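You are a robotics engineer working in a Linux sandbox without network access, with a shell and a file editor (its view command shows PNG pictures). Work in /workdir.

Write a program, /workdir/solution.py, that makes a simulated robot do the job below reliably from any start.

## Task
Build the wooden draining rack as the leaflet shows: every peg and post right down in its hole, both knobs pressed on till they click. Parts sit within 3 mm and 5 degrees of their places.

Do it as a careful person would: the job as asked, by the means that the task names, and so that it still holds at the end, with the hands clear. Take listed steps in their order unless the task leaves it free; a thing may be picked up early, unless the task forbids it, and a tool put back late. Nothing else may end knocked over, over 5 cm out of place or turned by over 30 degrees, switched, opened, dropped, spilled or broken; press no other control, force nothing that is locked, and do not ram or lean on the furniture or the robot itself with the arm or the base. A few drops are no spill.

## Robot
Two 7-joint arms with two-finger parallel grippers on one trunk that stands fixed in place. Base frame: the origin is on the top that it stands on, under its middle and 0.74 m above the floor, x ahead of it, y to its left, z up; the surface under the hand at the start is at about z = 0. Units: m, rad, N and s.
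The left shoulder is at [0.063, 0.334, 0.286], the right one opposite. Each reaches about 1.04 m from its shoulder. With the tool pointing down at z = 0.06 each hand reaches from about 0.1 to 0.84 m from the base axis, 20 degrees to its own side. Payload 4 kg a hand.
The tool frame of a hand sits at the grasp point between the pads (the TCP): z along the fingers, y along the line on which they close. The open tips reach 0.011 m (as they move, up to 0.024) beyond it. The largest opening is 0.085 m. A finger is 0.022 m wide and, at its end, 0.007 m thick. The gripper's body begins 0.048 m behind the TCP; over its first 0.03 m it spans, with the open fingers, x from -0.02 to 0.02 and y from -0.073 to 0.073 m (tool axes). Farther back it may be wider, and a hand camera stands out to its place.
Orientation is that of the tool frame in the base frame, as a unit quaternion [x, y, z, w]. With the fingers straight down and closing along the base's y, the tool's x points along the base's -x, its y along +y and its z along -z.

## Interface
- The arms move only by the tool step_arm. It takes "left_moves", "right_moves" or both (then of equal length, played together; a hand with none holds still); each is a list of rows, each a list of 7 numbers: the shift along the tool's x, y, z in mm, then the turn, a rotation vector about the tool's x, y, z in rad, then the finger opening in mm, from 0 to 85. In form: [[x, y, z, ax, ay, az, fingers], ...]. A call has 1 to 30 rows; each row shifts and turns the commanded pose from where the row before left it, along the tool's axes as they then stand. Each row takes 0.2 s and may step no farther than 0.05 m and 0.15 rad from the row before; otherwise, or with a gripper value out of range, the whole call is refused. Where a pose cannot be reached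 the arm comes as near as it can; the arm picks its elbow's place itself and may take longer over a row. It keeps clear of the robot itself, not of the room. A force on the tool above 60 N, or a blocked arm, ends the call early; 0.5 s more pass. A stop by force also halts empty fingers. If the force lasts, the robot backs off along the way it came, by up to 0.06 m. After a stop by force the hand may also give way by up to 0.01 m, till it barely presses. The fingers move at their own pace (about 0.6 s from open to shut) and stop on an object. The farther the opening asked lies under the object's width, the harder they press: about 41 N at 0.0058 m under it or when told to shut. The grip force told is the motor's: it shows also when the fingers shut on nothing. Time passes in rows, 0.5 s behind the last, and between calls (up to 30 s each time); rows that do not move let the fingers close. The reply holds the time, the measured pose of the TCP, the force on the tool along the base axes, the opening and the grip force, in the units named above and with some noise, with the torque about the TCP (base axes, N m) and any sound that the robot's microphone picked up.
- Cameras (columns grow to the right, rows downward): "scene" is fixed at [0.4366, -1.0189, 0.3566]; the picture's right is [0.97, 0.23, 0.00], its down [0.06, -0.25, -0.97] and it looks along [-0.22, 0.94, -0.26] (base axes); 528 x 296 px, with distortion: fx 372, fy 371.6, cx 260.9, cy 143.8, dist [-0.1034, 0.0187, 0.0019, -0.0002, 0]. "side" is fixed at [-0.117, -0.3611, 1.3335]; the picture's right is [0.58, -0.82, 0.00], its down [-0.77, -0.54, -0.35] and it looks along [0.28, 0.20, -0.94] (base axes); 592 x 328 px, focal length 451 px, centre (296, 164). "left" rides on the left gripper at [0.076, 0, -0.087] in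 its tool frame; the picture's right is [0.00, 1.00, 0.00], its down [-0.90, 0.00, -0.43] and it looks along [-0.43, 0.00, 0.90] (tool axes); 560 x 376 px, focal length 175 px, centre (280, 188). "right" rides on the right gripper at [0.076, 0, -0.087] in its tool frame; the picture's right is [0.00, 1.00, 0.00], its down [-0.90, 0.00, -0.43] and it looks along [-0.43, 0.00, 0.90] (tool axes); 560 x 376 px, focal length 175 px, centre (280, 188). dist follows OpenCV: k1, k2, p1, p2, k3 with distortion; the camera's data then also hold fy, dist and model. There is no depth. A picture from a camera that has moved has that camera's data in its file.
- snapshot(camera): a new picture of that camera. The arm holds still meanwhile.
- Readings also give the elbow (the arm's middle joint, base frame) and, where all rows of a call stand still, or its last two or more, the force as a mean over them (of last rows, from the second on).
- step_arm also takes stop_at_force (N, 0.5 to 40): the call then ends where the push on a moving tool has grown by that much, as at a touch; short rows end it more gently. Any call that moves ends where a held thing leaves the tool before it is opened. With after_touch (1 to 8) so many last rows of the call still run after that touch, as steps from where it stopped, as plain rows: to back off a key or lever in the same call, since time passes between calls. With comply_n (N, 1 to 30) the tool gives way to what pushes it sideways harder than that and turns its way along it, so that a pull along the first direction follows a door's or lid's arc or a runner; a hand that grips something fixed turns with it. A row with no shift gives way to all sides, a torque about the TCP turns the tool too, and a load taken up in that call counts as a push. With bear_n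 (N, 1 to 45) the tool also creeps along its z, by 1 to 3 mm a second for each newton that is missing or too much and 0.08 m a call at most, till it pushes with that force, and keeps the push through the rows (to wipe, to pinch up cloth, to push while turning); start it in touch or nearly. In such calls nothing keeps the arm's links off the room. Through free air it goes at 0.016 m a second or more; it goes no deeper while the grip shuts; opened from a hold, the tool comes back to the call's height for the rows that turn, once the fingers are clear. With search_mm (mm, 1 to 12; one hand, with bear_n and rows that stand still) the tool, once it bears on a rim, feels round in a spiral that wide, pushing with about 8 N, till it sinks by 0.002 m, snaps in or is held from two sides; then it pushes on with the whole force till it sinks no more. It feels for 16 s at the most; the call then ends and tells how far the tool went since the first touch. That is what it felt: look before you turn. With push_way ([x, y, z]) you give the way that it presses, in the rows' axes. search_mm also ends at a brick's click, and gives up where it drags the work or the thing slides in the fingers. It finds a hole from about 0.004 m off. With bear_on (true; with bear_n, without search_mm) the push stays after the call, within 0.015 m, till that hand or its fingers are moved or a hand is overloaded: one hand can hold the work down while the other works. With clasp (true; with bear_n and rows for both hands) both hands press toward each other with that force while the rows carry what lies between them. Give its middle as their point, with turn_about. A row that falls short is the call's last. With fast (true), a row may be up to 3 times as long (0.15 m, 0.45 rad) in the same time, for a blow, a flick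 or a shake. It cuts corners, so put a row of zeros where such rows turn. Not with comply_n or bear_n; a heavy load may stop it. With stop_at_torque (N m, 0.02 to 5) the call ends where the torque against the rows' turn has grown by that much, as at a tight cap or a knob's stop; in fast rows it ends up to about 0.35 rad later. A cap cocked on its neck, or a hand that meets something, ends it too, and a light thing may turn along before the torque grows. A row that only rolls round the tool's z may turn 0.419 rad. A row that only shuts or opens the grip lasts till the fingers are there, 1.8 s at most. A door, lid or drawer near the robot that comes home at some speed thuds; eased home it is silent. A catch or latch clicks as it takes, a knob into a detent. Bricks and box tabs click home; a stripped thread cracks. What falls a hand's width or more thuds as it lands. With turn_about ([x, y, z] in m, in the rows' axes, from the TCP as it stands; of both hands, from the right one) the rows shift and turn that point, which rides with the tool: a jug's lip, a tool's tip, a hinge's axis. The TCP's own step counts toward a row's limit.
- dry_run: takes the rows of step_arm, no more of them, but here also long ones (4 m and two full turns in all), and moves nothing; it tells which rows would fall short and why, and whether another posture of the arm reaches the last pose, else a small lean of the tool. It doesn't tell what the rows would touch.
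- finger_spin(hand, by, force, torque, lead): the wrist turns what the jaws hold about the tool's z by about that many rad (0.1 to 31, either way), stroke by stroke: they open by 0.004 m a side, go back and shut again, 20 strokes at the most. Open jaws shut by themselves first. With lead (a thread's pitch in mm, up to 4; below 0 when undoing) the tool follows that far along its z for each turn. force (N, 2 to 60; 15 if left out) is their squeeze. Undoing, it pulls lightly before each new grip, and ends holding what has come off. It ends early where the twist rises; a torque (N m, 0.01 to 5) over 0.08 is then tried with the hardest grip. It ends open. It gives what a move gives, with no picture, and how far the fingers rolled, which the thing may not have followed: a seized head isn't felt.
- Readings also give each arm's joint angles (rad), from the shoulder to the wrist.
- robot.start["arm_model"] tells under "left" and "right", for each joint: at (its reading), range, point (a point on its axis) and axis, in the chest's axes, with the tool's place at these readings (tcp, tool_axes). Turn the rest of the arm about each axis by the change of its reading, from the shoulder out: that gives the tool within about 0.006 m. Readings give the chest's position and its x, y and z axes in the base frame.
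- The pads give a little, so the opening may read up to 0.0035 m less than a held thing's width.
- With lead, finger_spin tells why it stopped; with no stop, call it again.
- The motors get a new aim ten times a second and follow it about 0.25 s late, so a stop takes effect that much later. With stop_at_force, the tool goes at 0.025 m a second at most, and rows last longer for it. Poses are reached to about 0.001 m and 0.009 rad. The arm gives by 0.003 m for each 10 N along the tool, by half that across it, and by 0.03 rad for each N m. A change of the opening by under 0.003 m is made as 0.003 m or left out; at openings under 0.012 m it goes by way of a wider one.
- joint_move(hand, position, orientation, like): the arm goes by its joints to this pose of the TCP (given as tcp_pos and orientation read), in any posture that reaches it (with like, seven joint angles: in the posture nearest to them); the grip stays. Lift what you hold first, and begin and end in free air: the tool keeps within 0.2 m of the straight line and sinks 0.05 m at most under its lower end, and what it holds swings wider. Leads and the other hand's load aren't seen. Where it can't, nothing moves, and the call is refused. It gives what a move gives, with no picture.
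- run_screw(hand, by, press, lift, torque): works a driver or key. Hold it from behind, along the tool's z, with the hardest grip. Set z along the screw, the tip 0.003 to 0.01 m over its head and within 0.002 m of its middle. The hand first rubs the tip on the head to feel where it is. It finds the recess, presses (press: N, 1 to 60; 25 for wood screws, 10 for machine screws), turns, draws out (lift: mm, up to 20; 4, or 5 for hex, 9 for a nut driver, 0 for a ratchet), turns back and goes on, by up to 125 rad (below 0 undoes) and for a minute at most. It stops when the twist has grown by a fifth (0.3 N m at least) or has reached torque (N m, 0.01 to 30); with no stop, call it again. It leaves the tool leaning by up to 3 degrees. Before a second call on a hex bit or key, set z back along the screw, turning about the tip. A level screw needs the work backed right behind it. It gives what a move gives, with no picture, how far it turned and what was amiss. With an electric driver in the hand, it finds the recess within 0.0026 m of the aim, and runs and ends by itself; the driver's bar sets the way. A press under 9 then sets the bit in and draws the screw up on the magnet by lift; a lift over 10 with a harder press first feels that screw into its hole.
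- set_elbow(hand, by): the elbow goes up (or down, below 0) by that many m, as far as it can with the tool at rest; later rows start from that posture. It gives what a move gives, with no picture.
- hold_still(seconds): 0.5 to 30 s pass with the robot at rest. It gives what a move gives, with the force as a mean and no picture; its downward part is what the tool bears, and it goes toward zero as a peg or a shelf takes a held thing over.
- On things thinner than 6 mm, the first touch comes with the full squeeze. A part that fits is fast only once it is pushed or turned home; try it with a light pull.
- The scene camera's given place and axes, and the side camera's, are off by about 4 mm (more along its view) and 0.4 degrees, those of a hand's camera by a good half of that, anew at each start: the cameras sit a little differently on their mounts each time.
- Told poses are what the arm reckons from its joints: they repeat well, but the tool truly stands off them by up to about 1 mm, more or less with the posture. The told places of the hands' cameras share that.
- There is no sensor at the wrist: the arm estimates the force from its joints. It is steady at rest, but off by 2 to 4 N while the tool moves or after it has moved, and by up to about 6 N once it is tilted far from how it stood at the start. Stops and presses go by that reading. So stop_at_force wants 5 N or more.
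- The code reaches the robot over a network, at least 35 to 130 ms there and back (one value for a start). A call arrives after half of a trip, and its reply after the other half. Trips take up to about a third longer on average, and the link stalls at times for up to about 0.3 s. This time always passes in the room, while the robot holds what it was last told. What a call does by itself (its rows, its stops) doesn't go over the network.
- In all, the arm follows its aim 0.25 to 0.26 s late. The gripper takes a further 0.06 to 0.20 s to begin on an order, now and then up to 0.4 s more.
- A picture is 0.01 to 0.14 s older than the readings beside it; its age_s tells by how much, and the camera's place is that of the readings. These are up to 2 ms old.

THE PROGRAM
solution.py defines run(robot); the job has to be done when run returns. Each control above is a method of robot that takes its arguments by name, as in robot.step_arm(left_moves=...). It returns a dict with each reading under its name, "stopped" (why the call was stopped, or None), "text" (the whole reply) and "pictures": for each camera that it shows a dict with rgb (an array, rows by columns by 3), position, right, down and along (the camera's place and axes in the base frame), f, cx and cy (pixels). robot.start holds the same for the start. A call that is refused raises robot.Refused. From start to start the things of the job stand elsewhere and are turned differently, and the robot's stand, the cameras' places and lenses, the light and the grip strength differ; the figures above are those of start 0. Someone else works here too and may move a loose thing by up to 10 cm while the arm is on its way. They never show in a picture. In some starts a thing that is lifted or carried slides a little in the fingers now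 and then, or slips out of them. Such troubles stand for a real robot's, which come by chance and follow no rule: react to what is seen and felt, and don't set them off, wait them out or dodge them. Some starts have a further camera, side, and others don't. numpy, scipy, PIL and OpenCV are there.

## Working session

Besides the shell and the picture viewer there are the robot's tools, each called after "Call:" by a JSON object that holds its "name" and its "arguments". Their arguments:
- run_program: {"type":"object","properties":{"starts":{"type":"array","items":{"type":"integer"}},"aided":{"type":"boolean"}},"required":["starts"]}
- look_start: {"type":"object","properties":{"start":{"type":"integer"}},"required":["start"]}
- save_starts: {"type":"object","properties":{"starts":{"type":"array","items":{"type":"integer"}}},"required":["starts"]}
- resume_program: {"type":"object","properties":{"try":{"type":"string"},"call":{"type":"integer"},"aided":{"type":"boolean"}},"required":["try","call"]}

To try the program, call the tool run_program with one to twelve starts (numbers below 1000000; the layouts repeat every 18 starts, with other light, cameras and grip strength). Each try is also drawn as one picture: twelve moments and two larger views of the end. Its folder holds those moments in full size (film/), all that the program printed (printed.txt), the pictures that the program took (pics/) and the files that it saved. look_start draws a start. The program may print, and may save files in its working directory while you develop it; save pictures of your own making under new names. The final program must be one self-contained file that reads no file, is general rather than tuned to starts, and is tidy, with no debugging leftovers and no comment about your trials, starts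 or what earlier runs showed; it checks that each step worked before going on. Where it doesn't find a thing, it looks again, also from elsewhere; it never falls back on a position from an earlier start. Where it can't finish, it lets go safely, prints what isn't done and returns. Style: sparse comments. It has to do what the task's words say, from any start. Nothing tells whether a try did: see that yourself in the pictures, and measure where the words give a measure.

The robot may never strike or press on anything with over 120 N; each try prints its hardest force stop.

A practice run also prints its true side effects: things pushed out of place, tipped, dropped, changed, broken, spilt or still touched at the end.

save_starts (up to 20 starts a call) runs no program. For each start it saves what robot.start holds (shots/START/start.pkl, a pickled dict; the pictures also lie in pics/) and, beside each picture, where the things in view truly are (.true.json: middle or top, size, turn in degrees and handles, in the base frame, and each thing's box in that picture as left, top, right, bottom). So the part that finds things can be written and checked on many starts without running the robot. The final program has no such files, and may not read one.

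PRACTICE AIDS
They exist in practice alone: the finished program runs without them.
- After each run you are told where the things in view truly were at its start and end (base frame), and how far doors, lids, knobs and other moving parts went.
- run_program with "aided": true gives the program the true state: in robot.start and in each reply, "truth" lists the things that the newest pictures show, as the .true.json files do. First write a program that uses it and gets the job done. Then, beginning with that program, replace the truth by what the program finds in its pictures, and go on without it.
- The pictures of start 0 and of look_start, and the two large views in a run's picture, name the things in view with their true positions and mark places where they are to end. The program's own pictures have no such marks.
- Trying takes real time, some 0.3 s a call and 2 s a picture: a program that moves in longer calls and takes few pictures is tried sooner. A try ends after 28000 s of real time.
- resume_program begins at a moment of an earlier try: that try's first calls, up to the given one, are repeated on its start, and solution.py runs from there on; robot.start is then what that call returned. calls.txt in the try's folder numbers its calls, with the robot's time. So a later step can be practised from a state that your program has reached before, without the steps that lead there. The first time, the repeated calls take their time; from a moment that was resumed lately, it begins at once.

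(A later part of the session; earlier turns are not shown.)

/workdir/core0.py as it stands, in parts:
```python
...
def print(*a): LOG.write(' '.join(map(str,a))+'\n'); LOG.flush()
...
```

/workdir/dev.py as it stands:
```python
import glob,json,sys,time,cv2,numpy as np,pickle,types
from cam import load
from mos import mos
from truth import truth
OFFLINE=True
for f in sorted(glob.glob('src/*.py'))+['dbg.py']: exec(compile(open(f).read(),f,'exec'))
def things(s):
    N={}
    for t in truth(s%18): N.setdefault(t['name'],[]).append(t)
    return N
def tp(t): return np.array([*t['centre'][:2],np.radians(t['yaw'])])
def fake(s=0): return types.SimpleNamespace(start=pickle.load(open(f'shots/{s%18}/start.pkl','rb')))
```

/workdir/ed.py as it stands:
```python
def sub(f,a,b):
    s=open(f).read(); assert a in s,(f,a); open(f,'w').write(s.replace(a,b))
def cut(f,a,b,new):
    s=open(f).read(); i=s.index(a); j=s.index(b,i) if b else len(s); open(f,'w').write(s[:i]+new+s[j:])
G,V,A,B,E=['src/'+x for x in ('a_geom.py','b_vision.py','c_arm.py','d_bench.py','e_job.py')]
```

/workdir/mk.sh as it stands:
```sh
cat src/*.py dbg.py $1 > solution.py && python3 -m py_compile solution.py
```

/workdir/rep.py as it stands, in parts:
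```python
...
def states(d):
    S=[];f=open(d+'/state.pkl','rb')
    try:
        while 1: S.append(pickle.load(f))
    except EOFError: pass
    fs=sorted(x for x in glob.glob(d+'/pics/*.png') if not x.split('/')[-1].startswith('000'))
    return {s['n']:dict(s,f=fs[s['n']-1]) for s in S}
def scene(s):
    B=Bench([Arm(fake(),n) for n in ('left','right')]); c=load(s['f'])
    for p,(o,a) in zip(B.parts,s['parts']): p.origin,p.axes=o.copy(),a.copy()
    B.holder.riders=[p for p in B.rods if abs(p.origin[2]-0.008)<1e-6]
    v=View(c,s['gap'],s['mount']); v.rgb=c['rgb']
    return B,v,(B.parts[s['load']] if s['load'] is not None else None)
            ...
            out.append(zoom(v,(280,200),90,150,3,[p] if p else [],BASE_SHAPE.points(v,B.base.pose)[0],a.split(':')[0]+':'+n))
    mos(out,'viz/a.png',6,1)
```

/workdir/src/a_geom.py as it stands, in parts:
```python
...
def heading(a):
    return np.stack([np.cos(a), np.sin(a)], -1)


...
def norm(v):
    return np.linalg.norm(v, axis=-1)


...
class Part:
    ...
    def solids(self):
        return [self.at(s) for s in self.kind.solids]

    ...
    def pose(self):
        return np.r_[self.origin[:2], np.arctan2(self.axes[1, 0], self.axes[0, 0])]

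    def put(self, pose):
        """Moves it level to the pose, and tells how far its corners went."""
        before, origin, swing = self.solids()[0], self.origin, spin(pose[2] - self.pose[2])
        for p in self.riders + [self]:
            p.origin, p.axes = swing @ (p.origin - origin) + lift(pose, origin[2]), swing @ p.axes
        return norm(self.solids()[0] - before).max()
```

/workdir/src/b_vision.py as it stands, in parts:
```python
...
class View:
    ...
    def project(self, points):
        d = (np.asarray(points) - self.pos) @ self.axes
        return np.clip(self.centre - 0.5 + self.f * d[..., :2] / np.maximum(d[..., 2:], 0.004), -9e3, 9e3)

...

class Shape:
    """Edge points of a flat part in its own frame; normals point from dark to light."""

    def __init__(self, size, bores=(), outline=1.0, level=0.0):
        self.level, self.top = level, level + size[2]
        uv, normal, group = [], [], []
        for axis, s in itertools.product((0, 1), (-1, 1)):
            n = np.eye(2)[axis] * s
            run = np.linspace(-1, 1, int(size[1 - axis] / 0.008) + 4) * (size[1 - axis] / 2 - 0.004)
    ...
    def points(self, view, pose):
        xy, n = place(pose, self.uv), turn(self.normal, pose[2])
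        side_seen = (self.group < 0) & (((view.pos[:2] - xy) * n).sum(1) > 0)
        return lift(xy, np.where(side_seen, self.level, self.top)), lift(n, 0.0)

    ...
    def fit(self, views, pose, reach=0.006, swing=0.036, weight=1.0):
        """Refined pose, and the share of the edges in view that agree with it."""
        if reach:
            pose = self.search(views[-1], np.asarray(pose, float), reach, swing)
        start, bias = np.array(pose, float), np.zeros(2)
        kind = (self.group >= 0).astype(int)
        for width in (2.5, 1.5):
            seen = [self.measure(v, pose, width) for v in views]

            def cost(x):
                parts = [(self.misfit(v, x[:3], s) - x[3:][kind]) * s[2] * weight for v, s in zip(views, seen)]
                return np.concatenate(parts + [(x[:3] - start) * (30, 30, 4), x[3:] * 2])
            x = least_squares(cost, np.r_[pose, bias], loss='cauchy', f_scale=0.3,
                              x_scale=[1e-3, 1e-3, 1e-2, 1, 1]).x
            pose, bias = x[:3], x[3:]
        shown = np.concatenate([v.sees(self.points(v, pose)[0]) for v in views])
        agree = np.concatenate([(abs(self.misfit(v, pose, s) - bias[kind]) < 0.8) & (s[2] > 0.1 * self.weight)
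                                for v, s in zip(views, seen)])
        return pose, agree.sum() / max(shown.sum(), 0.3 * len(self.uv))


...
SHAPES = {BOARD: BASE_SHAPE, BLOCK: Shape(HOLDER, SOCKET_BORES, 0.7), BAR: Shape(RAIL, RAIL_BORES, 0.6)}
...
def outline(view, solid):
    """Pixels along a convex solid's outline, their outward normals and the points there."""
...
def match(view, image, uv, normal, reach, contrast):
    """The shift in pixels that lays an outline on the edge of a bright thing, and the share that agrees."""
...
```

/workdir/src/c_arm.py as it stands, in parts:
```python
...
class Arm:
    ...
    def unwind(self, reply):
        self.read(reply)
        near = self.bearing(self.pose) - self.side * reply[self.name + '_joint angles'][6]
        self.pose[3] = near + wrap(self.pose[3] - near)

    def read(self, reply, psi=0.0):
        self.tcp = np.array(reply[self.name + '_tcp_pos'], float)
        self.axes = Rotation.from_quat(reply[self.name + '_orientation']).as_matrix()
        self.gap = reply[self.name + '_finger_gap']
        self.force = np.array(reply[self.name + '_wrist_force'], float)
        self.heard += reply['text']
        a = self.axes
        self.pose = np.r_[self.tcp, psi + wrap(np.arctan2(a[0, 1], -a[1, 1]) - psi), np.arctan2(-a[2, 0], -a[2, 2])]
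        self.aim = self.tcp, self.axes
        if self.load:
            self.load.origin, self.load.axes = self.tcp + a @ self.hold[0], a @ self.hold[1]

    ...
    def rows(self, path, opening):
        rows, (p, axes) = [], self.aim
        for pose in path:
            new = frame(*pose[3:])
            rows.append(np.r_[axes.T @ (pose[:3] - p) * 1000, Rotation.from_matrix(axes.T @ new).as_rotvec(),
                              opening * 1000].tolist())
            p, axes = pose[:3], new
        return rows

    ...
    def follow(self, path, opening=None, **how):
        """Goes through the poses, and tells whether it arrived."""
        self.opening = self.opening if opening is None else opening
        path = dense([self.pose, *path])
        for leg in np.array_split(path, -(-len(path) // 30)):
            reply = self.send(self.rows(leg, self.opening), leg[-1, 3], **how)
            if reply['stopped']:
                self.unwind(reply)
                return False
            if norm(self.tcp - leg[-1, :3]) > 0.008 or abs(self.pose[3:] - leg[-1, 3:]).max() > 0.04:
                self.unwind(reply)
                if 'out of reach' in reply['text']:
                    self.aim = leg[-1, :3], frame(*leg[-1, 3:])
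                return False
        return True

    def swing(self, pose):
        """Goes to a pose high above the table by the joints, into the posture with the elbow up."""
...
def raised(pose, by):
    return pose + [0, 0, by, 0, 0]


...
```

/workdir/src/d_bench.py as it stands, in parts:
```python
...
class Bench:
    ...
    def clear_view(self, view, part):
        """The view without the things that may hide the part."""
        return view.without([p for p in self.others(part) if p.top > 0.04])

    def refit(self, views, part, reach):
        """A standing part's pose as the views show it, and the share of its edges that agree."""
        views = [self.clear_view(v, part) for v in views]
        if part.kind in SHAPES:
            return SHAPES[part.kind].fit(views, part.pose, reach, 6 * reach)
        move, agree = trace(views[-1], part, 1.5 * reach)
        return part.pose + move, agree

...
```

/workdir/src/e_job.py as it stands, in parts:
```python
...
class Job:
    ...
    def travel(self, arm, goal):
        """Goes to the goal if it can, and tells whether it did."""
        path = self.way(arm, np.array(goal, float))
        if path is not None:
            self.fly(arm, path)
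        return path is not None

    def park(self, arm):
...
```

Call:
{"name": "run_program", "arguments": {"starts": [101,104,108,113,115,120]}}

```text
start 101: the program ran to its end; ended at 831 s after 518 calls; force stops 0; side effects: none; picture: runs/011_start101/film.png
truly, at the start (base frame, m): rack base middle [0.274, 0.01, 0.015], turned -53.0 degrees; plate peg middle [0.274, 0.295, 0.056], turned -113.0 degrees; plate peg middle [0.292, 0.336, 0.056], turned -113.0 degrees; plate peg middle [0.316, 0.277, 0.056], turned -113.0 degrees; plate peg middle [0.333, 0.319, 0.056], turned -113.0 degrees; plate peg middle [0.357, 0.26, 0.056], turned -113.0 degrees; plate peg middle [0.375, 0.301, 0.056], turned -113.0 degrees; plate peg middle [0.399, 0.242, 0.056], turned -113.0 degrees; plate peg middle [0.416, 0.284, 0.056], turned -113.0 degrees; rail post middle [0.44, 0.225, 0.089], turned -113.0 degrees; rail post middle [0.458, 0.267, 0.089], turned -113.0 degrees; cloth rail middle [0.467, -0.122, 0.007], turned -92.0 degrees; cutlery pot middle [0.298, -0.301, 0.048], turned -13.0 degrees; rail knob middle [0.292, -0.204, 0.013], turned -59.0 degrees; rail knob middle [0.08, -0.166, 0.013], turned 91.0 degrees; peg holder middle [0.366, 0.281, 0.012], turned -113.0 degrees
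truly, at the end (base frame, m): rack base middle [0.274, 0.009, 0.015], turned -53.0 degrees; plate peg middle [0.216, 0.009, 0.058], turned -116.0 degrees; plate peg middle [0.24, -0.022, 0.058], turned 166.0 degrees; plate peg middle [0.168, 0.073, 0.058], turned -170.0 degrees; plate peg middle [0.192, 0.041, 0.058], turned -173.0 degrees; plate peg middle [0.263, 0.044, 0.058], turned 166.0 degrees; plate peg middle [0.287, 0.013, 0.058], turned 117.0 degrees; plate peg middle [0.214, 0.108, 0.058], turned 177.0 degrees; plate peg middle [0.239, 0.076, 0.058], turned 113.0 degrees; rail post middle [0.238, 0.143, 0.091], turned -28.0 degrees; rail post middle [0.393, -0.061, 0.091], turned -155.0 degrees; cloth rail middle [0.317, 0.041, 0.152], turned -53.0 degrees; cutlery pot middle [0.309, -0.07, 0.058], turned 163.0 degrees; rail knob middle [0.238, 0.143, 0.172], turned -129.0 degrees; rail knob middle [0.393, -0.061, 0.172], turned 120.0 degrees; plinth ring middle [0.273, -0.765, 0.007], turned -90.0 degrees
truly, parts that move: white pizza box lid flap turns from 90 (shut) to 0 (open) degrees: 0 at the start, 0 to 0 on the way, 0 at the end
Looking again: the knob is not where it was

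start 104: the program crashed; ended at 267 s after 157 calls; force stops 0; side effects: dr post1 is still touched; picture: runs/011_start104/film.png
truly, at the start (base frame, m): rack base middle [0.286, -0.037, 0.015], turned -93.0 degrees; plate peg middle [0.243, 0.197, 0.056], turned -102.0 degrees; plate peg middle [0.252, 0.241, 0.056], turned -102.0 degrees; plate peg middle [0.286, 0.187, 0.056], turned -102.0 degrees; plate peg middle [0.296, 0.231, 0.056], turned -102.0 degrees; plate peg middle [0.33, 0.177, 0.056], turned -102.0 degrees; plate peg middle [0.34, 0.221, 0.056], turned -102.0 degrees; plate peg middle [0.374, 0.168, 0.056], turned -102.0 degrees; plate peg middle [0.384, 0.212, 0.056], turned -102.0 degrees; rail post middle [0.418, 0.158, 0.089], turned -102.0 degrees; rail post middle [0.428, 0.202, 0.089], turned -102.0 degrees; cloth rail middle [0.42, -0.204, 0.007], turned 91.0 degrees; cutlery pot middle [0.316, -0.259, 0.048], turned -125.0 degrees; rail knob middle [0.191, -0.223, 0.013], turned 82.0 degrees; rail knob middle [0.152, -0.292, 0.013], turned 177.0 degrees; rack leaflet middle [0.581, -0.031, 0.133], turned -91.0 degrees
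truly, at the end (base frame, m): rack base middle [0.286, -0.037, 0.015], turned -93.0 degrees; plate peg middle [0.243, 0.197, 0.056], turned -102.0 degrees; plate peg middle [0.252, 0.241, 0.056], turned -102.0 degrees; plate peg middle [0.286, 0.187, 0.056], turned -102.0 degrees; plate peg middle [0.296, 0.231, 0.056], turned -102.0 degrees; plate peg middle [0.33, 0.177, 0.056], turned -102.0 degrees; plate peg middle [0.34, 0.221, 0.056], turned -102.0 degrees; plate peg middle [0.374, 0.168, 0.056], turned -102.0 degrees; plate peg middle [0.384, 0.212, 0.056], turned -102.0 degrees; rail post middle [0.344, 0.088, 0.091], turned -104.0 degrees; rail post middle [0.18, 0.639, 0.36], turned -42.0 degrees; cloth rail middle [0.42, -0.204, 0.007], turned 91.0 degrees; cutlery pot middle [0.316, -0.259, 0.048], turned -125.0 degrees; rail knob middle [0.191, -0.223, 0.013], turned 82.0 degrees; rail knob middle [0.152, -0.292, 0.013], turned 177.0 degrees; swivel spout middle [0.312, -0.44, 0.057], turned -180.0 degrees
truly, parts that move: white pizza box lid flap turns from 90 (shut) to 0 (open) degrees: 0 at the start, 0 to 0 on the way, 0 at the end
Looking again: the base is not where it was
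Traceback (most recent call last):
  File "solution.py", line 1314, in run
    Job(robot).build()
    ~~~~~~~~~~~~~~~~^^
  File "solution.py", line 1308, in build
    self.fit(*step_)
    ~~~~~~~~^^^^^^^^
  File "solution.py", line 1292, in fit
    return method(self.active, spot)
  File "solution.py", line 1193, in plug
    self.deliver(arm, spot, BASE[2] + 0.025)
    ~~~~~~~~~~~~^^^^^^^^^^^^^^^^^^^^^^^^^^^^
  File "solution.py", line 1121, in deliver
    psi = base.pose[2] + np.array([0, np.pi]) if part.kind is BAR else None
                                                 ^^^^^^^^^
AttributeError: 'NoneType' object has no attribute 'kind'

start 108: the program ran to its end; ended at 854 s after 547 calls; force stops 0; side effects: none; picture: runs/011_start108/film.png
truly, at the start (base frame, m): rack base middle [0.276, -0.2, 0.015], turned -68.0 degrees; plate peg middle [0.143, 0.075, 0.056], turned -106.0 degrees; plate peg middle [0.155, 0.118, 0.056], turned -106.0 degrees; plate peg middle [0.186, 0.062, 0.056], turned -106.0 degrees; plate peg middle [0.198, 0.106, 0.056], turned -106.0 degrees; plate peg middle [0.23, 0.05, 0.056], turned -106.0 degrees; plate peg middle [0.242, 0.094, 0.056], turned -106.0 degrees; plate peg middle [0.273, 0.038, 0.056], turned -106.0 degrees; plate peg middle [0.285, 0.082, 0.056], turned -106.0 degrees; rail post middle [0.316, 0.026, 0.089], turned -106.0 degrees; rail post middle [0.328, 0.07, 0.089], turned -106.0 degrees; cloth rail middle [0.446, -0.182, 0.007], turned 85.0 degrees; cutlery pot middle [0.342, -0.429, 0.048], turned -92.0 degrees; rail knob middle [0.132, -0.431, 0.013], turned -11.0 degrees; rail knob middle [0.13, -0.506, 0.013], turned -84.0 degrees; swivel spout middle [0.362, -0.59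, 0.057], turned -180.0 degrees
truly, at the end (base frame, m): rack base middle [0.276, -0.2, 0.015], turned -68.0 degrees; plate peg middle [0.22, -0.185, 0.058], turned -54.0 degrees; plate peg middle [0.235, -0.222, 0.058], turned -78.0 degrees; plate peg middle [0.19, -0.111, 0.058], turned 160.0 degrees; plate peg middle [0.205, -0.148, 0.058], turned -137.0 degrees; plate peg middle [0.274, -0.163, 0.058], turned 143.0 degrees; plate peg middle [0.289, -0.201, 0.058], turned 109.0 degrees; plate peg middle [0.244, -0.089, 0.058], turned 151.0 degrees; plate peg middle [0.259, -0.127, 0.058], turned 121.0 degrees; rail post middle [0.276, -0.062, 0.091], turned -56.0 degrees; rail post middle [0.373, -0.299, 0.091], turned -93.0 degrees; cloth rail middle [0.325, -0.181, 0.152], turned 112.0 degrees; cutlery pot middle [0.29, -0.287, 0.058], turned 173.0 degrees; rail knob middle [0.276, -0.063, 0.172], turned -170.0 degrees; rail knob middle [0.373, -0.299, 0.172], turned -78.0 degrees; swivel spout middle [0.362, -0.59, 0.057], turned -180.0 degrees
truly, parts that move: white pizza box lid flap turns from 90 (shut) to 0 (open) degrees: 0 at the start, 0 to 0 on the way, 0 at the end; white pizza box right lid wing turns from 90 (shut) to 0 (open) degrees: 0 at the start, 0 to 0 on the way, 0 at the end
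Looking again: the holder is not where it was
Looking again: the pot is not where it was

start 113: the program ran to its end; ended at 921 s after 532 calls; force stops 0; side effects: none; picture: runs/011_start113/film.png
truly, at the start (base frame, m): rack base middle [0.203, -0.006, 0.015], turned -90.0 degrees; plate peg middle [0.129, 0.218, 0.056], turned -96.0 degrees; plate peg middle [0.134, 0.263, 0.056], turned -96.0 degrees; plate peg middle [0.174, 0.213, 0.056], turned -96.0 degrees; plate peg middle [0.179, 0.258, 0.056], turned -96.0 degrees; plate peg middle [0.219, 0.208, 0.056], turned -96.0 degrees; plate peg middle [0.224, 0.253, 0.056], turned -96.0 degrees; plate peg middle [0.264, 0.204, 0.056], turned -96.0 degrees; plate peg middle [0.268, 0.249, 0.056], turned -96.0 degrees; rail post middle [0.308, 0.199, 0.089], turned -96.0 degrees; rail post middle [0.313, 0.244, 0.089], turned -96.0 degrees; cloth rail middle [0.368, -0.065, 0.007], turned 84.0 degrees; cutlery pot middle [0.019, -0.094, 0.048], turned 105.0 degrees; rail knob middle [0.237, -0.241, 0.013], turned 124.0 degrees; rail knob middle [0.017, -0.241, 0.013], turned -47.0 degrees; rack leaflet middle [0.537, 0.01, 0.133], turned -90.0 degrees
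truly, at the end (base frame, m): rack base middle [0.203, -0.006, 0.015], turned -90.0 degrees; plate peg middle [0.157, 0.029, 0.058], turned -92.0 degrees; plate peg middle [0.157, -0.01, 0.058], turned -20.0 degrees; plate peg middle [0.157, 0.109, 0.058], turned 92.0 degrees; plate peg middle [0.157, 0.07, 0.058], turned 85.0 degrees; plate peg middle [0.215, 0.029, 0.058], turned 108.0 degrees; plate peg middle [0.215, -0.011, 0.058], turned 89.0 degrees; plate peg middle [0.215, 0.11, 0.058], turned 82.0 degrees; plate peg middle [0.215, 0.069, 0.058], turned 119.0 degrees; rail post middle [0.255, 0.122, 0.091], turned -95.0 degrees; rail post middle [0.255, -0.134, 0.091], turned 123.0 degrees; cloth rail middle [0.255, -0.006, 0.152], turned 90.0 degrees; cutlery pot middle [0.184, -0.091, 0.058], turned 54.0 degrees; rail knob middle [0.255, 0.122, 0.172], turned 162.0 degrees; rail knob middle [0.255, -0.134, 0.172], turned -138.0 degrees; tap cartridge middle [0.258, -0.765, 0.034], turned -90.0 degrees
truly, parts that move: white pizza box lid flap turns from 90 (shut) to 0 (open) degrees: 0 at the start, 0 to 0 on the way, 0 at the end
Looking again: the knob is not where it was

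start 115: the program crashed; ended at 371 s after 214 calls; force stops 0; side effects: dr knob0 is still touched; picture: runs/011_start115/film.png
truly, at the start (base frame, m): rack base middle [0.142, -0.168, 0.015], turned 8.0 degrees; plate peg middle [0.173, 0.084, 0.056], turned -129.0 degrees; plate peg middle [0.202, 0.119, 0.056], turned -129.0 degrees; plate peg middle [0.208, 0.056, 0.056], turned -129.0 degrees; plate peg middle [0.237, 0.091, 0.056], turned -129.0 degrees; plate peg middle [0.243, 0.028, 0.056], turned -129.0 degrees; plate peg middle [0.271, 0.063, 0.056], turned -129.0 degrees; plate peg middle [0.278, -0.001, 0.056], turned -129.0 degrees; plate peg middle [0.306, 0.034, 0.056], turned -129.0 degrees; rail post middle [0.313, -0.029, 0.089], turned -129.0 degrees; rail post middle [0.341, 0.006, 0.089], turned -129.0 degrees; cloth rail middle [0.392, -0.242, 0.007], turned -83.0 degrees; cutlery pot middle [0.291, -0.407, 0.048], turned 179.0 degrees; rail knob middle [0.163, -0.293, 0.013], turned -88.0 degrees; rail knob middle [0.073, -0.421, 0.013], turned -2.0 degrees; rack leaflet middle [0.548, -0.111, 0.133], turned -88.0 degrees
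truly, at the end (base frame, m): rack base middle [0.142, -0.168, 0.015], turned 8.0 degrees; plate peg middle [0.173, 0.084, 0.056], turned -129.0 degrees; plate peg middle [0.202, 0.119, 0.056], turned -129.0 degrees; plate peg middle [0.208, 0.056, 0.056], turned -129.0 degrees; plate peg middle [0.237, 0.091, 0.056], turned -129.0 degrees; plate peg middle [0.243, 0.028, 0.056], turned -129.0 degrees; plate peg middle [0.271, 0.063, 0.056], turned -129.0 degrees; plate peg middle [0.278, -0.001, 0.056], turned -129.0 degrees; plate peg middle [0.306, 0.034, 0.056], turned -129.0 degrees; rail post middle [0.008, -0.134, 0.091], turned -166.0 degrees; rail post middle [0.262, -0.1, 0.091], turned -144.0 degrees; cloth rail middle [0.135, -0.117, 0.152], turned -173.0 degrees; cutlery pot middle [0.291, -0.407, 0.048], turned 179.0 degrees; rail knob middle [0.045, -0.21, 0.281], turned 173.0 degrees; rail knob middle [0.073, -0.421, 0.013], turned -2.0 degrees; swivel spout middle [0.311, -0.54, 0.057], turned 180.0 degrees
truly, parts that move: white pizza box lid flap turns from 90 (shut) to 0 (open) degrees: 0 at the start, 0 to 0 on the way, 0 at the end; white pizza box right lid wing turns from 90 (shut) to 0 (open) degrees: 0 at the start, 0 to 0 on the way, 0 at the end
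Looking again: the left arm was held up
Traceback (most recent call last):
  File "solution.py", line 1314, in run
    Job(robot).build()
    ~~~~~~~~~~~~~~~~^^
  File "solution.py", line 1308, in build
    self.fit(*step_)
    ~~~~~~~~^^^^^^^^
  File "solution.py", line 1285, in fit
    self.survey()
    ~~~~~~~~~~~^^
  File "solution.py", line 997, in survey
    if self.travel(arm, np.multiply(pose, (1, arm.side, 1, arm.side, 1))):
       ~~~~~~~~~~~^^^^^^^^^^^^^^^^^^^^^^^^^^^^^^^^^^^^^^^^^^^^^^^^^^^^^^^
  File "solution.py", line 966, in travel
    self.fly(arm, path)
    ~~~~~~~~^^^^^^^^^^^
  File "solution.py", line 955, in fly
    if not arm.follow(path[:aloft], opening):
           ~~~~~~~~~~^^^^^^^^^^^^^^^^^^^^^^^
  File "solution.py", line 647, in follow
    reply = self.send(self.rows(leg, self.opening), leg[-1, 3], **how)
  File "solution.py", line 633, in send
    reply = self.robot.step_arm(**{self.name + '_moves': rows}, **how)
Refused: row 1 steps farther than a row can; nothing moved

start 120: the program ran to its end; ended at 462 s after 244 calls; force stops 0; side effects: none; picture: runs/011_start120/film.png
truly, at the start (base frame, m): rack base middle [0.246, 0.111, 0.015], turned 87.0 degrees; plate peg middle [0.179, 0.361, 0.056], turned -95.0 degrees; plate peg middle [0.183, 0.406, 0.056], turned -95.0 degrees; plate peg middle [0.224, 0.357, 0.056], turned -95.0 degrees; plate peg middle [0.228, 0.402, 0.056], turned -95.0 degrees; plate peg middle [0.269, 0.354, 0.056], turned -95.0 degrees; plate peg middle [0.273, 0.398, 0.056], turned -95.0 degrees; plate peg middle [0.314, 0.35, 0.056], turned -95.0 degrees; plate peg middle [0.318, 0.395, 0.056], turned -95.0 degrees; rail post middle [0.359, 0.346, 0.089], turned -95.0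 degrees; rail post middle [0.363, 0.391, 0.089], turned -95.0 degrees; cloth rail middle [0.388, 0.155, 0.007], turned -91.0 degrees; cutlery pot middle [0.113, -0.102, 0.048], turned 137.0 degrees; rail knob middle [0.36, -0.135, 0.013], turned 40.0 degrees; rail knob middle [0.268, -0.204, 0.013], turned -104.0 degrees; rack leaflet middle [0.591, 0.18, 0.133], turned -91.0 degrees
truly, at the end (base frame, m): rack base middle [0.246, 0.111, 0.015], turned 87.0 degrees; plate peg middle [0.179, 0.361, 0.056], turned -95.0 degrees; plate peg middle [0.183, 0.406, 0.056], turned -95.0 degrees; plate peg middle [0.224, 0.357, 0.056], turned -95.0 degrees; plate peg middle [0.228, 0.402, 0.056], turned -95.0 degrees; plate peg middle [0.269, 0.354, 0.056], turned -95.0 degrees; plate peg middle [0.273, 0.398, 0.056], turned -95.0 degrees; plate peg middle [0.314, 0.35, 0.056], turned -95.0 degrees; plate peg middle [0.318, 0.395, 0.056], turned -95.0 degrees; rail post middle [0.188, -0.015, 0.091], turned -58.0 degrees; rail post middle [0.2, 0.241, 0.091], turned 96.0 degrees; cloth rail middle [0.345, 0.092, 0.007], turned -99.0 degrees; cutlery pot middle [0.113, -0.102, 0.048], turned 137.0 degrees; rail knob middle [0.36, -0.135, 0.013], turned 40.0 degrees; rail knob middle [0.268, -0.204, 0.013], turned -104.0 degrees; swivel spout middle [0.362, -0.29, 0.057], turned -180.0 degrees
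Looking again: the rail is not where it was
Looking again: cannot find the base
Looking again: no hand can bring the rail to its place
Not done: the rail is not fitted
```

```bash
cd /workdir && for s in 101 104 108 113 115; do echo == $s; grep -B4 TROUBLE runs/011_start$s/log.txt | cut -c1-330; done; echo; grep -h "sight" runs/011_start*/log.txt | awk '{k=$2; a=$NF; b=int(a*10); h[k" "b]++} END{for(x in h) print x,h[x]}' | sort | tr '\n' ';'
```

```text
== 101
   sight knob [-0.658 0.219 -0.000] 1.000
      l t287 4 [291.7 -204.5 71.7] -2.264 -0.001 F1,1,1 g42.0  {'stop_a': 12}  
    look#33 l
   sight knob [1.031 0.230 -0.000] 0.000
TROUBLE the knob is not where it was
== 104
   gauge [-2.037 3.247 0.000] 1.000
      l t217 1 [334.9 -169.2 159.7] -1.066 0.005 F1,1,-1 g16.0 foot [333.3 -166.6 38.0] {'stop_a': 10}  
    look#26 l
   sight base [-0.193 0.126 0.186] 0.474
TROUBLE the base is not where it was
== 108
   sight holder [0.6 0.8 -4.2] 0.540
      r t130 1 [317.2 24.5 216.3] 0.947 -0.004 F0,1,-0 g34.4  {'stop_a': 12}  
    look#16 r
   sight holder [1.4 4.0 -43.7] 0.425
TROUBLE the holder is not where it was
--
   sight pot [2.144 0.014 -0.000] 0.796
      r t754 7 [344.1 -430.6 141.5] -0.944 0.004 F-0,-0,-2 g73.5  {'stop_a': 12}  
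    look#98 r
   sight pot [-2.1 -6.0 -0.0] 0.121
TROUBLE the pot is not where it was
== 113
   sight knob [2.997 1.771 0.000] 1.000
      l t280 8 [8.7 -239.8 71.8] -3.449 0.444 F-0,2,1 g42.0  {'stop_a': 12}  
    look#33 l
   sight knob [-3.010 0.602 -0.000] 0.000
TROUBLE the knob is not where it was
== 115
      l t364 3 [168.3 -290.9 56.0] 0.193 0.299 F-1,1,-1 g23.5 foot [163.0 -292.0 25.9]   
   dry left 20 every row is in reach
      l t369 19 [96.1 -209.0 309.1] -1.065 -0.001 F1,1,-1 g23.5 foot [98.0 -212.1 278.7]   
      l t370 18 [45.4 -209.9 299.3] -1.551 0.000 F-0,1,-1 g23.5 foot [45.3 -213.5 268.9]   (left hand out of reach, approached as far as the arm can: row 5 (row 5: the arm would meet the other arm; short by 0.008 m and 0.07 rad))
TROUBLE the left arm was held up

base 10 28;base 4 1;base 5 3;base 6 11;base 7 9;base 8 33;base 9 95;holder 10 16;holder 4 1;holder 5 6;holder 6 9;holder 7 6;holder 8 15;holder 9 21;knob 0 2;knob 10 15;knob 9 1;pot 1 1;pot 10 1;pot 5 1;pot 7 3;pot 8 2;rail 1 1;rail 7 1;rail 8 2;rail 9 6;
```

```bash
cd /workdir && grep -n -B6 -A200 -m1 TROUBLE runs/011_start120/log.txt | grep -v "dry\|     [lr] t" | cut -c1-200 | head -70; grep -h "RESULT\|lowered [123]" runs/011_start{101,108,113}/log.txt | awk '{printf "%s; ", $0}' | sed 's/RESULT //g'
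```

```text
190-    look#26 r
191-   sight rail [-1.137 0.922 -2.524] 0.933
193-    look#27 r
194-   sight rail [-7.1 0.3 -122.0] 0.111
195:TROUBLE the rail is not where it was
199-    look#28 r
203-    look#29 r
206-    look#30 r
209-    look#31 r
216-    look#32 l
219-    look#33 l
223-    look#34 l
226-    look#35 l
227-   find base 0.471 [0.385 -0.321 -0.007] 0.297
228-   find base 0.471 [0.394 -0.326 3.134] 0.234
229-   find base 0.459 [0.007 0.674 0.002] 0.133
230-   find base 0.459 [-0.022 0.674 3.006] 0.123
231-   find base 0.432 [0.280 0.193 2.859] 0.112
232-   find base 0.432 [0.271 0.192 -0.310] 0.064
233-   find holder 0.628 [0.272 0.376 -0.081] 0.919
234-   find holder 0.437 [0.336 0.380 0.038] 0.180
235-   find holder 0.328 [0.195 0.382 -0.076] 0.351
236-   find rail 0.689 [-0.008 0.733 3.136] 0.393
237-   find rail 0.556 [0.352 0.092 1.410] 0.529
238-   find rail 0.550 [0.031 0.738 3.113] 0.383
239-   find pot 0.267 [0.112 -0.099 -0.000] (0.552 0.770 0.773 0.967)
240-   find knob 0.846 [0.267 -0.203 -0.000] (1.000 1.000 1.000 1.000)
241-   find knob 0.832 [0.360 -0.135 -0.000] (1.000 1.000 1.000 1.000)
242-   find knob 0.832 [0.360 -0.135 -0.000] (1.000 1.000 1.000 1.000)
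243-   find knob 0.489 [0.358 -0.659 0.000] (0.587 0.675 0.532)
248-    look#36 l
251-    look#37 l
255-    look#38 l
262-    look#39 r
265-    look#40 r
269-    look#41 r
270-   find base 0.378 [0.280 0.193 2.859] 0.107
271-   find base 0.378 [0.271 0.193 -0.326] 0.077
272-   find base 0.376 [0.326 0.177 2.987] 0.134
273-   find base 0.376 [0.321 0.173 -0.333] 0.107
274-   find base 0.333 [0.426 -0.289 1.621] 0.133
275-   find base 0.333 [0.429 -0.278 -1.516] 0.122
276-   find holder 0.608 [0.272 0.376 -0.081] 0.919
277-   find holder 0.423 [0.336 0.380 0.031] 0.151
278-   find holder 0.317 [0.231 0.379 -0.070] 0.371
279-   find rail 0.533 [0.023 0.733 -0.010] 0.461
280-   find rail 0.526 [0.084 0.733 -0.007] 0.358
281-   find rail 0.513 [0.352 0.092 1.410] 0.529
282-   find pot 0.264 [0.113 -0.100 -0.000] (0.732 0.430 0.613 0.720)
283-   find knob 0.845 [0.267 -0.204 -0.000] (1.000 1.000 1.000 1.000)
284-   find knob 0.824 [0.360 -0.135 -0.000] (1.000 1.000 1.000 1.000)
285-   find knob 0.824 [0.360 -0.135 -0.000] (1.000 1.000 1.000 1.000)
286-   find knob 0.362 [0.358 -0.661 0.000] (0.371 0.587 0.689 0.675)
287-TROUBLE cannot find the base
290-    look#42 r
294-    look#43 r
298-    look#44 r
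301-    look#45 r
308-    look#46 l
311-    look#47 l
315-    look#48 l
318-    look#49 l
319-   find base 0.683 [-0.080 0.310 1.603] 0.201
320-   find base 0.683 [-0.084 0.298 -1.573] 0.220
321-   find base 0.584 [-0.111 0.356 1.521] 0.256
322-   find base 0.584 [-0.109 0.354 -1.720] 0.188
323-   find base 0.532 [-0.075 0.241 1.556] 0.200
324-   find base 0.532 [-0.073 0.250 -1.551] 0.186
325-   find holder 0.628 [0.272 0.376 -0.081] 0.915
326-   find holder 0.437 [0.343 0.380 0.044] 0.123
post [1.165 -0.637 -0.300]; post [1.755 -2.563 -0.395]; rail [1.954 -1.256 -0.350]; knob [0.8 3.7 -5.8]; knob [1.481 -3.719 -3.917]; peg [0.243 -0.136 -0.281]; peg [0.672 -0.238 -0.401]; peg [0.407 -0.788 -0.094]; peg [0.034 -0.638 -0.006]; peg [0.143 -1.004 2.601]; peg [0.048 -0.464 0.502]; peg [-0.087 -0.351 -0.091];    lowered 1 [-0.293 -0.937 1.096]; peg [-0.302 -0.953 0.894]; pot [0.072 0.216 -0.395]; post [1.662 -2.456 -0.508]; post [1.642 0.357 -0.297]; rail [1.920 -0.207 -1.220]; knob [1.437 0.906 -2.870]; knob [3.7 0.2 -6.0]; peg [0.277 -0.890 0.006]; peg [0.428 -0.984 -0.302]; peg [0.130 -0.821 -0.200]; peg [0.410 -1.055 -0.294]; peg [0.041 -0.903 -0.498]; peg [0.678 -1.358 -0.287]; peg [1.476 -2.339 -0.200]; peg [1.407 -1.552 -0.404]; pot [-0.276 -0.288 -0.301]; post [1.759 2.189 -0.112]; post [0.297 0.401 -0.187]; rail [1.557 -1.829 -0.352]; knob [2.6 -2.4 -6.2]; knob [2.9 -4.1 -4.5]; peg [-0.104 1.531 -0.086]; peg [0.519 0.704 -0.497]; peg [-0.218 0.611 0.001]; peg [0.188 0.615 -0.594]; peg [-0.100 0.665 -0.004]; peg [0.404 0.811 -0.200]; peg [0.007 0.956 -0.102]; peg [-0.371 -0.004 -0.197]; pot [0.157 -0.412 0.396]; 
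```

```bash
cd /workdir && cat > t9.py <<'EOF'
from rep import *
out=[]
for d,n,idx in (('011_start101',33,4),('011_start113',33,4),('011_start104',26,0),('011_start108',16,1),('011_start108',98,3),('011_start120',27,2)):
    S=states('runs/'+d); B,v,p=scene(S[n]); part=B.parts[idx]
    if idx==4: part=min(B.knobs,key=lambda k:norm(k.origin-v.tool))
    cv=B.clear_view(v,part)
    im=v.rgb[...,::-1].copy(); im[cv.free<0.5]=(im[cv.free<0.5]*0.6+np.array([60,0,60])).astype(np.uint8)
    if part.kind in SHAPES: U=v.project(SHAPES[part.kind].points(v,part.pose)[0])
    else: U=outline(v,part.solids()[0])[0][::3]
    for u in U: cv2.circle(im,tuple(np.round(u).astype(int)),0,(0,255,0),-1)
    cv2.putText(im,d+':%d'%n,(2,12),0,0.45,(0,255,255),1)
    out.append(im)
mos(out,'viz/a.png',3,1)
EOF
python3 t9.py
```

```text
(no output)
```

View /workdir/viz/a.png

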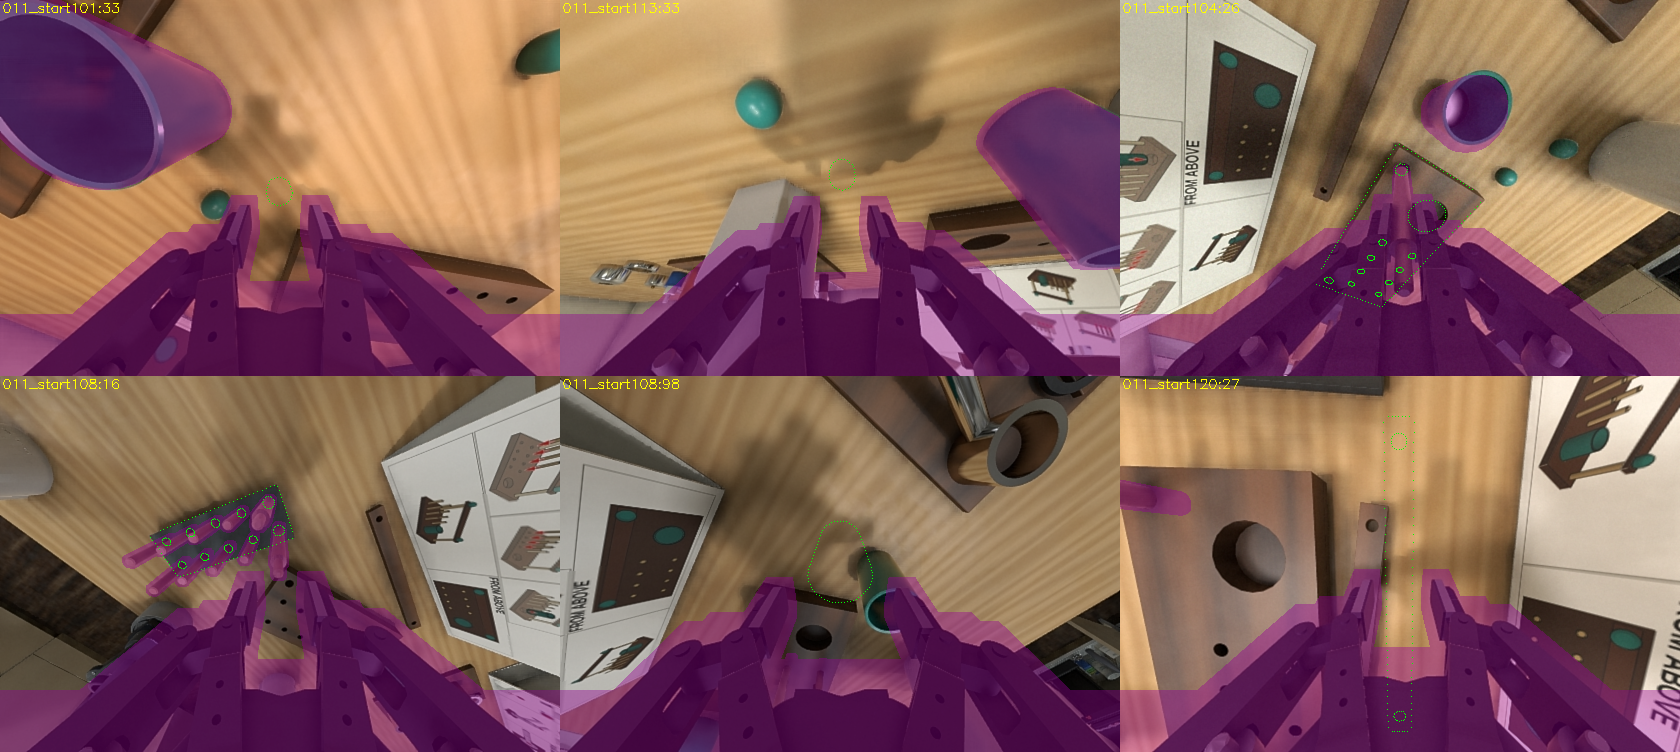

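```bash
cd /workdir && cat > x1.py <<'EOF'

def run(robot):
    J=Job(robot); R,L=J.arms
    for arm in J.arms: arm.follow([raised(arm.pose, max(0.38 - arm.tcp[2], 0))], 0.085)
    for arm in sorted(J.arms, key=lambda a: -a.side * a.tcp[1]): J.park(arm)
    J.travel(L,(0.2,-0.1,0.32,-1.5,0))
    def go(by,n):
        row=[*(L.axes.T@np.array(by)*1000/n),0,0,0,85]
        d=robot.dry_run(left_moves=[row]*n)['text']
        r=robot.step_arm(left_moves=[row]*n); L.read(r,L.pose[3])
        print(by,n,L.tcp,'DRY',d[:200],'|REAL',[l[:260] for l in r['text'].split('\n') if 'reach' in l],r['stopped'])
    go((-0.15,-0.25,0),15)
    go((0,0,0),2)
    go((0.03,0.05,0),3)
    go((0.03,0.05,0),3)
    go((0.09,0.15,0),9)
    go((-0.15,-0.25,0),15)
    r=robot.step_arm(left_moves=[[0,0,0,0,0,0,85]])
    try:
        r=robot.joint_move(hand='left',position=list(r['left_tcp_pos']),orientation=list(r['left_orientation']),like=list(r['left_joint angles'])); L.read(r,L.pose[3]); print('jm',L.tcp)
    except robot.Refused as e: print('refused',e)
    go((0.03,0.05,0),3)
    go((0.12,0.2,0),12)
    go((0.3,0,0.2),15)
    go((0.3,0,0.2),15)
    go((-0.06,0,-0.04),3)
    go((-0.06,0,-0.04),3)
EOF
sh mk.sh x1.py
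```

```text
(no output)
```

Call:
{"name": "run_program", "arguments": {"starts": [115]}}

```text
start 115: the program ran to its end; ended at 57 s after 37 calls; force stops 0; side effects: none; picture: runs/012_start115/film.png
truly, at the start (base frame, m): rack base middle [0.142, -0.168, 0.015], turned 8.0 degrees; plate peg middle [0.173, 0.084, 0.056], turned -129.0 degrees; plate peg middle [0.202, 0.119, 0.056], turned -129.0 degrees; plate peg middle [0.208, 0.056, 0.056], turned -129.0 degrees; plate peg middle [0.237, 0.091, 0.056], turned -129.0 degrees; plate peg middle [0.243, 0.028, 0.056], turned -129.0 degrees; plate peg middle [0.271, 0.063, 0.056], turned -129.0 degrees; plate peg middle [0.278, -0.001, 0.056], turned -129.0 degrees; plate peg middle [0.306, 0.034, 0.056], turned -129.0 degrees; rail post middle [0.313, -0.029, 0.089], turned -129.0 degrees; rail post middle [0.341, 0.006, 0.089], turned -129.0 degrees; cloth rail middle [0.392, -0.242, 0.007], turned -83.0 degrees; cutlery pot middle [0.291, -0.407, 0.048], turned 179.0 degrees; rail knob middle [0.163, -0.293, 0.013], turned -88.0 degrees; rail knob middle [0.073, -0.421, 0.013], turned -2.0 degrees; rack leaflet middle [0.548, -0.111, 0.133], turned -88.0 degrees
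truly, at the end (base frame, m): rack base middle [0.142, -0.168, 0.015], turned 8.0 degrees; plate peg middle [0.173, 0.084, 0.056], turned -129.0 degrees; plate peg middle [0.202, 0.119, 0.056], turned -129.0 degrees; plate peg middle [0.208, 0.056, 0.056], turned -129.0 degrees; plate peg middle [0.237, 0.091, 0.056], turned -129.0 degrees; plate peg middle [0.243, 0.028, 0.056], turned -129.0 degrees; plate peg middle [0.271, 0.063, 0.056], turned -129.0 degrees; plate peg middle [0.278, -0.001, 0.056], turned -129.0 degrees; plate peg middle [0.306, 0.034, 0.056], turned -129.0 degrees; rail post middle [0.313, -0.029, 0.089], turned -129.0 degrees; rail post middle [0.341, 0.006, 0.089], turned -129.0 degrees; cloth rail middle [0.392, -0.242, 0.007], turned -83.0 degrees; cutlery pot middle [0.291, -0.407, 0.048], turned 179.0 degrees; rail knob middle [0.163, -0.293, 0.013], turned -88.0 degrees; rail knob middle [0.073, -0.421, 0.013], turned -2.0 degrees; rack leaflet middle [0.548, -0.111, 0.133], turned -88.0 degrees
(-0.15, -0.25, 0) 15 [ 0.125 -0.225  0.32 ] DRY left hand would fall short: row 8, 9, 10, 11, 12, 13, 14, 15 (row 8: the arm would meet the other arm; short by 0.01 m and 0.0 rad; no clear posture reaches the last pose from here) |REAL ['left hand out of reach, approached as far as the arm can: row 8 (row 8: the arm would meet the other arm; short by 0.01 m and 0.0 rad)'] None
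(0, 0, 0) 2 [ 0.125 -0.225  0.321] DRY every row is in reach |REAL [] None
(0.03, 0.05, 0) 3 [ 0.154 -0.174  0.321] DRY every row is in reach |REAL [] None
(0.03, 0.05, 0) 3 [ 0.185 -0.125  0.321] DRY every row is in reach |REAL [] None
(0.09, 0.15, 0) 9 [0.275 0.025 0.321] DRY every row is in reach |REAL [] None
(-0.15, -0.25, 0) 15 [ 0.123 -0.224  0.32 ] DRY every row is in reach |REAL [] None
jm [ 0.123 -0.224  0.32 ]
(0.03, 0.05, 0) 3 [ 0.153 -0.174  0.319] DRY every row is in reach |REAL [] None
(0.12, 0.2, 0) 12 [0.274 0.026 0.32 ] DRY every row is in reach |REAL [] None
(0.3, 0, 0.2) 15 [0.49  0.027 0.464] DRY left hand would fall short: row 11, 12, 13, 14, 15 (row 11: joint 6 at its end (1 is at the shoulder); short by 0.006 m and 0.0 rad; no clear posture reaches the last pose from here; it does with the  |REAL ['left hand out of reach, approached as far as the arm can: row 11 (row 11: joint 6 at its end (1 is at the shoulder); short by 0.006 m and 0.0 rad)'] None
(0.3, 0, 0.2) 15 [0.491 0.026 0.465] DRY left hand would fall short: row 1, 2, 3, 4, 5, 6, 7, 8, 9, 10, 11, 12, 13, 14, 15 (row 1: joint 6 at its end (1 is at the shoulder); short by 0.022 m and 0.0 rad; no clear posture reaches the last pos |REAL ['left hand out of reach, approached as far as the arm can: row 1 (row 1: joint 6 at its end (1 is at the shoulder); short by 0.022 m and 0.0 rad)'] None
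(-0.06, 0, -0.04) 3 [0.431 0.026 0.424] DRY every row is in reach |REAL [] None
(-0.06, 0, -0.04) 3 [0.372 0.026 0.384] DRY every row is in reach |REAL [] None
```

```bash
cd /workdir && cat > e2.py <<'EOF'
from ed import *
sub(A,"        self.aim = self.tcp, self.axes\n","")
sub(A,"rows, (p, axes) = [], self.aim","rows, p, axes = [], self.tcp, self.axes")
cut(A,"            if reply['stopped']:\n                self.unwind(reply)","        return True\n\n    def swing","""            if reply['stopped'] or norm(self.tcp - leg[-1, :3]) > 0.008 or abs(self.pose - leg[-1]).max() > 0.04:
                self.unwind(reply)
                return False
""")
sub(V,"return pose, agree.sum() / max(shown.sum(), 0.3 * len(self.uv))","return pose, agree.sum() / max(shown.sum(), FLOOR * len(self.uv))")
sub(V,"class Shape:","FLOOR = 0.15\n\n\nclass Shape:")
EOF
python3 e2.py
cat > t10.py <<'EOF'
from rep import *
import re
rng=np.random.default_rng(0); R={}
for d in sorted(glob.glob('runs/011_*')):
    S=states(d); L=open(d+'/log.txt').read().split('\n')
    for i,l in enumerate(L):
        m=re.match(r'\s+look#(\d+)',l)
        if m and L[i+1].strip().startswith(('sight base','sight holder','sight rail')):
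            n=int(m.group(1)); nm=L[i+1].split()[1]
            if nm=='base' and n%3 and float(L[i+1].split()[-1])>0.7: continue
            if d.endswith('120') and n==27: continue
            B,v,p=scene(S[n]); part={'base':B.base,'holder':B.holder,'rail':B.rail}[nm]
            p0=part.pose.copy()
            a0=B.refit([v],part,0.0); a1=B.refit([v],part,0.006)
            R.setdefault(nm,[]).append((a0[1],a1[1],norm((a1[0]-a0[0])[:2])*1000,(a1[0]-a0[0])[2]*1000))
            r=rng.uniform(0.02,0.1); part.put(p0+np.r_[r*heading(rng.uniform(0,7)),rng.uniform(-0.15,0.15)])
            R.setdefault(nm+' moved',[]).append((B.refit([v],part,0.0)[1],B.refit([v],part,0.006)[1],0,0))
for k,x in R.items():
    x=np.array(x); print(k,len(x))
    if 'moved' in k: print('  ',np.sort(x[:,:2].max(1))[-12:])
    else: print(x[np.argsort(x[:,:2].max(1))[:7]].T)
EOF
time python3 t10.py
```

```text
holder 74
[[  0.644   0.729   0.721   0.81    0.845   0.862   0.862]
 [  0.613   0.43    0.741   0.81    0.845   0.862   0.862]
 [  1.361   4.55    3.978   0.011   0.004   0.      0.006]
 [ 14.07  -45.984  42.357  -0.092   0.037   0.     -0.038]]
holder moved 74
   [0.308 0.326 0.337 0.338 0.356 0.358 0.38  0.383 0.441 0.557 0.571 0.572]
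base 66
[[ 0.729  0.763  0.8    0.81   0.817  0.846  0.85 ]
 [ 0.753  0.763  0.8    0.81   0.817  0.846  0.85 ]
 [ 0.227  0.012  0.002  0.002  0.     0.     0.001]
 [ 1.681  0.061  0.042  0.017  0.     0.    -0.004]]
base moved 66
   [0.206 0.208 0.209 0.221 0.222 0.224 0.234 0.288 0.366 0.386 0.519 0.553]
rail 9
[[ 0.791  0.84   0.663  0.903  0.928  0.933  0.94 ]
 [ 0.791  0.84   0.855  0.903  0.928  0.933  0.94 ]
 [ 0.004  0.     0.75   0.007  0.     0.005  0.   ]
 [-0.013  0.     4.976  0.002  0.    -0.039  0.   ]]
rail moved 9
   [0.    0.018 0.112 0.126 0.14  0.147 0.187 0.328 0.545]
real	0m18.324s
user	0m17.681s
sys	0m0.287s
```

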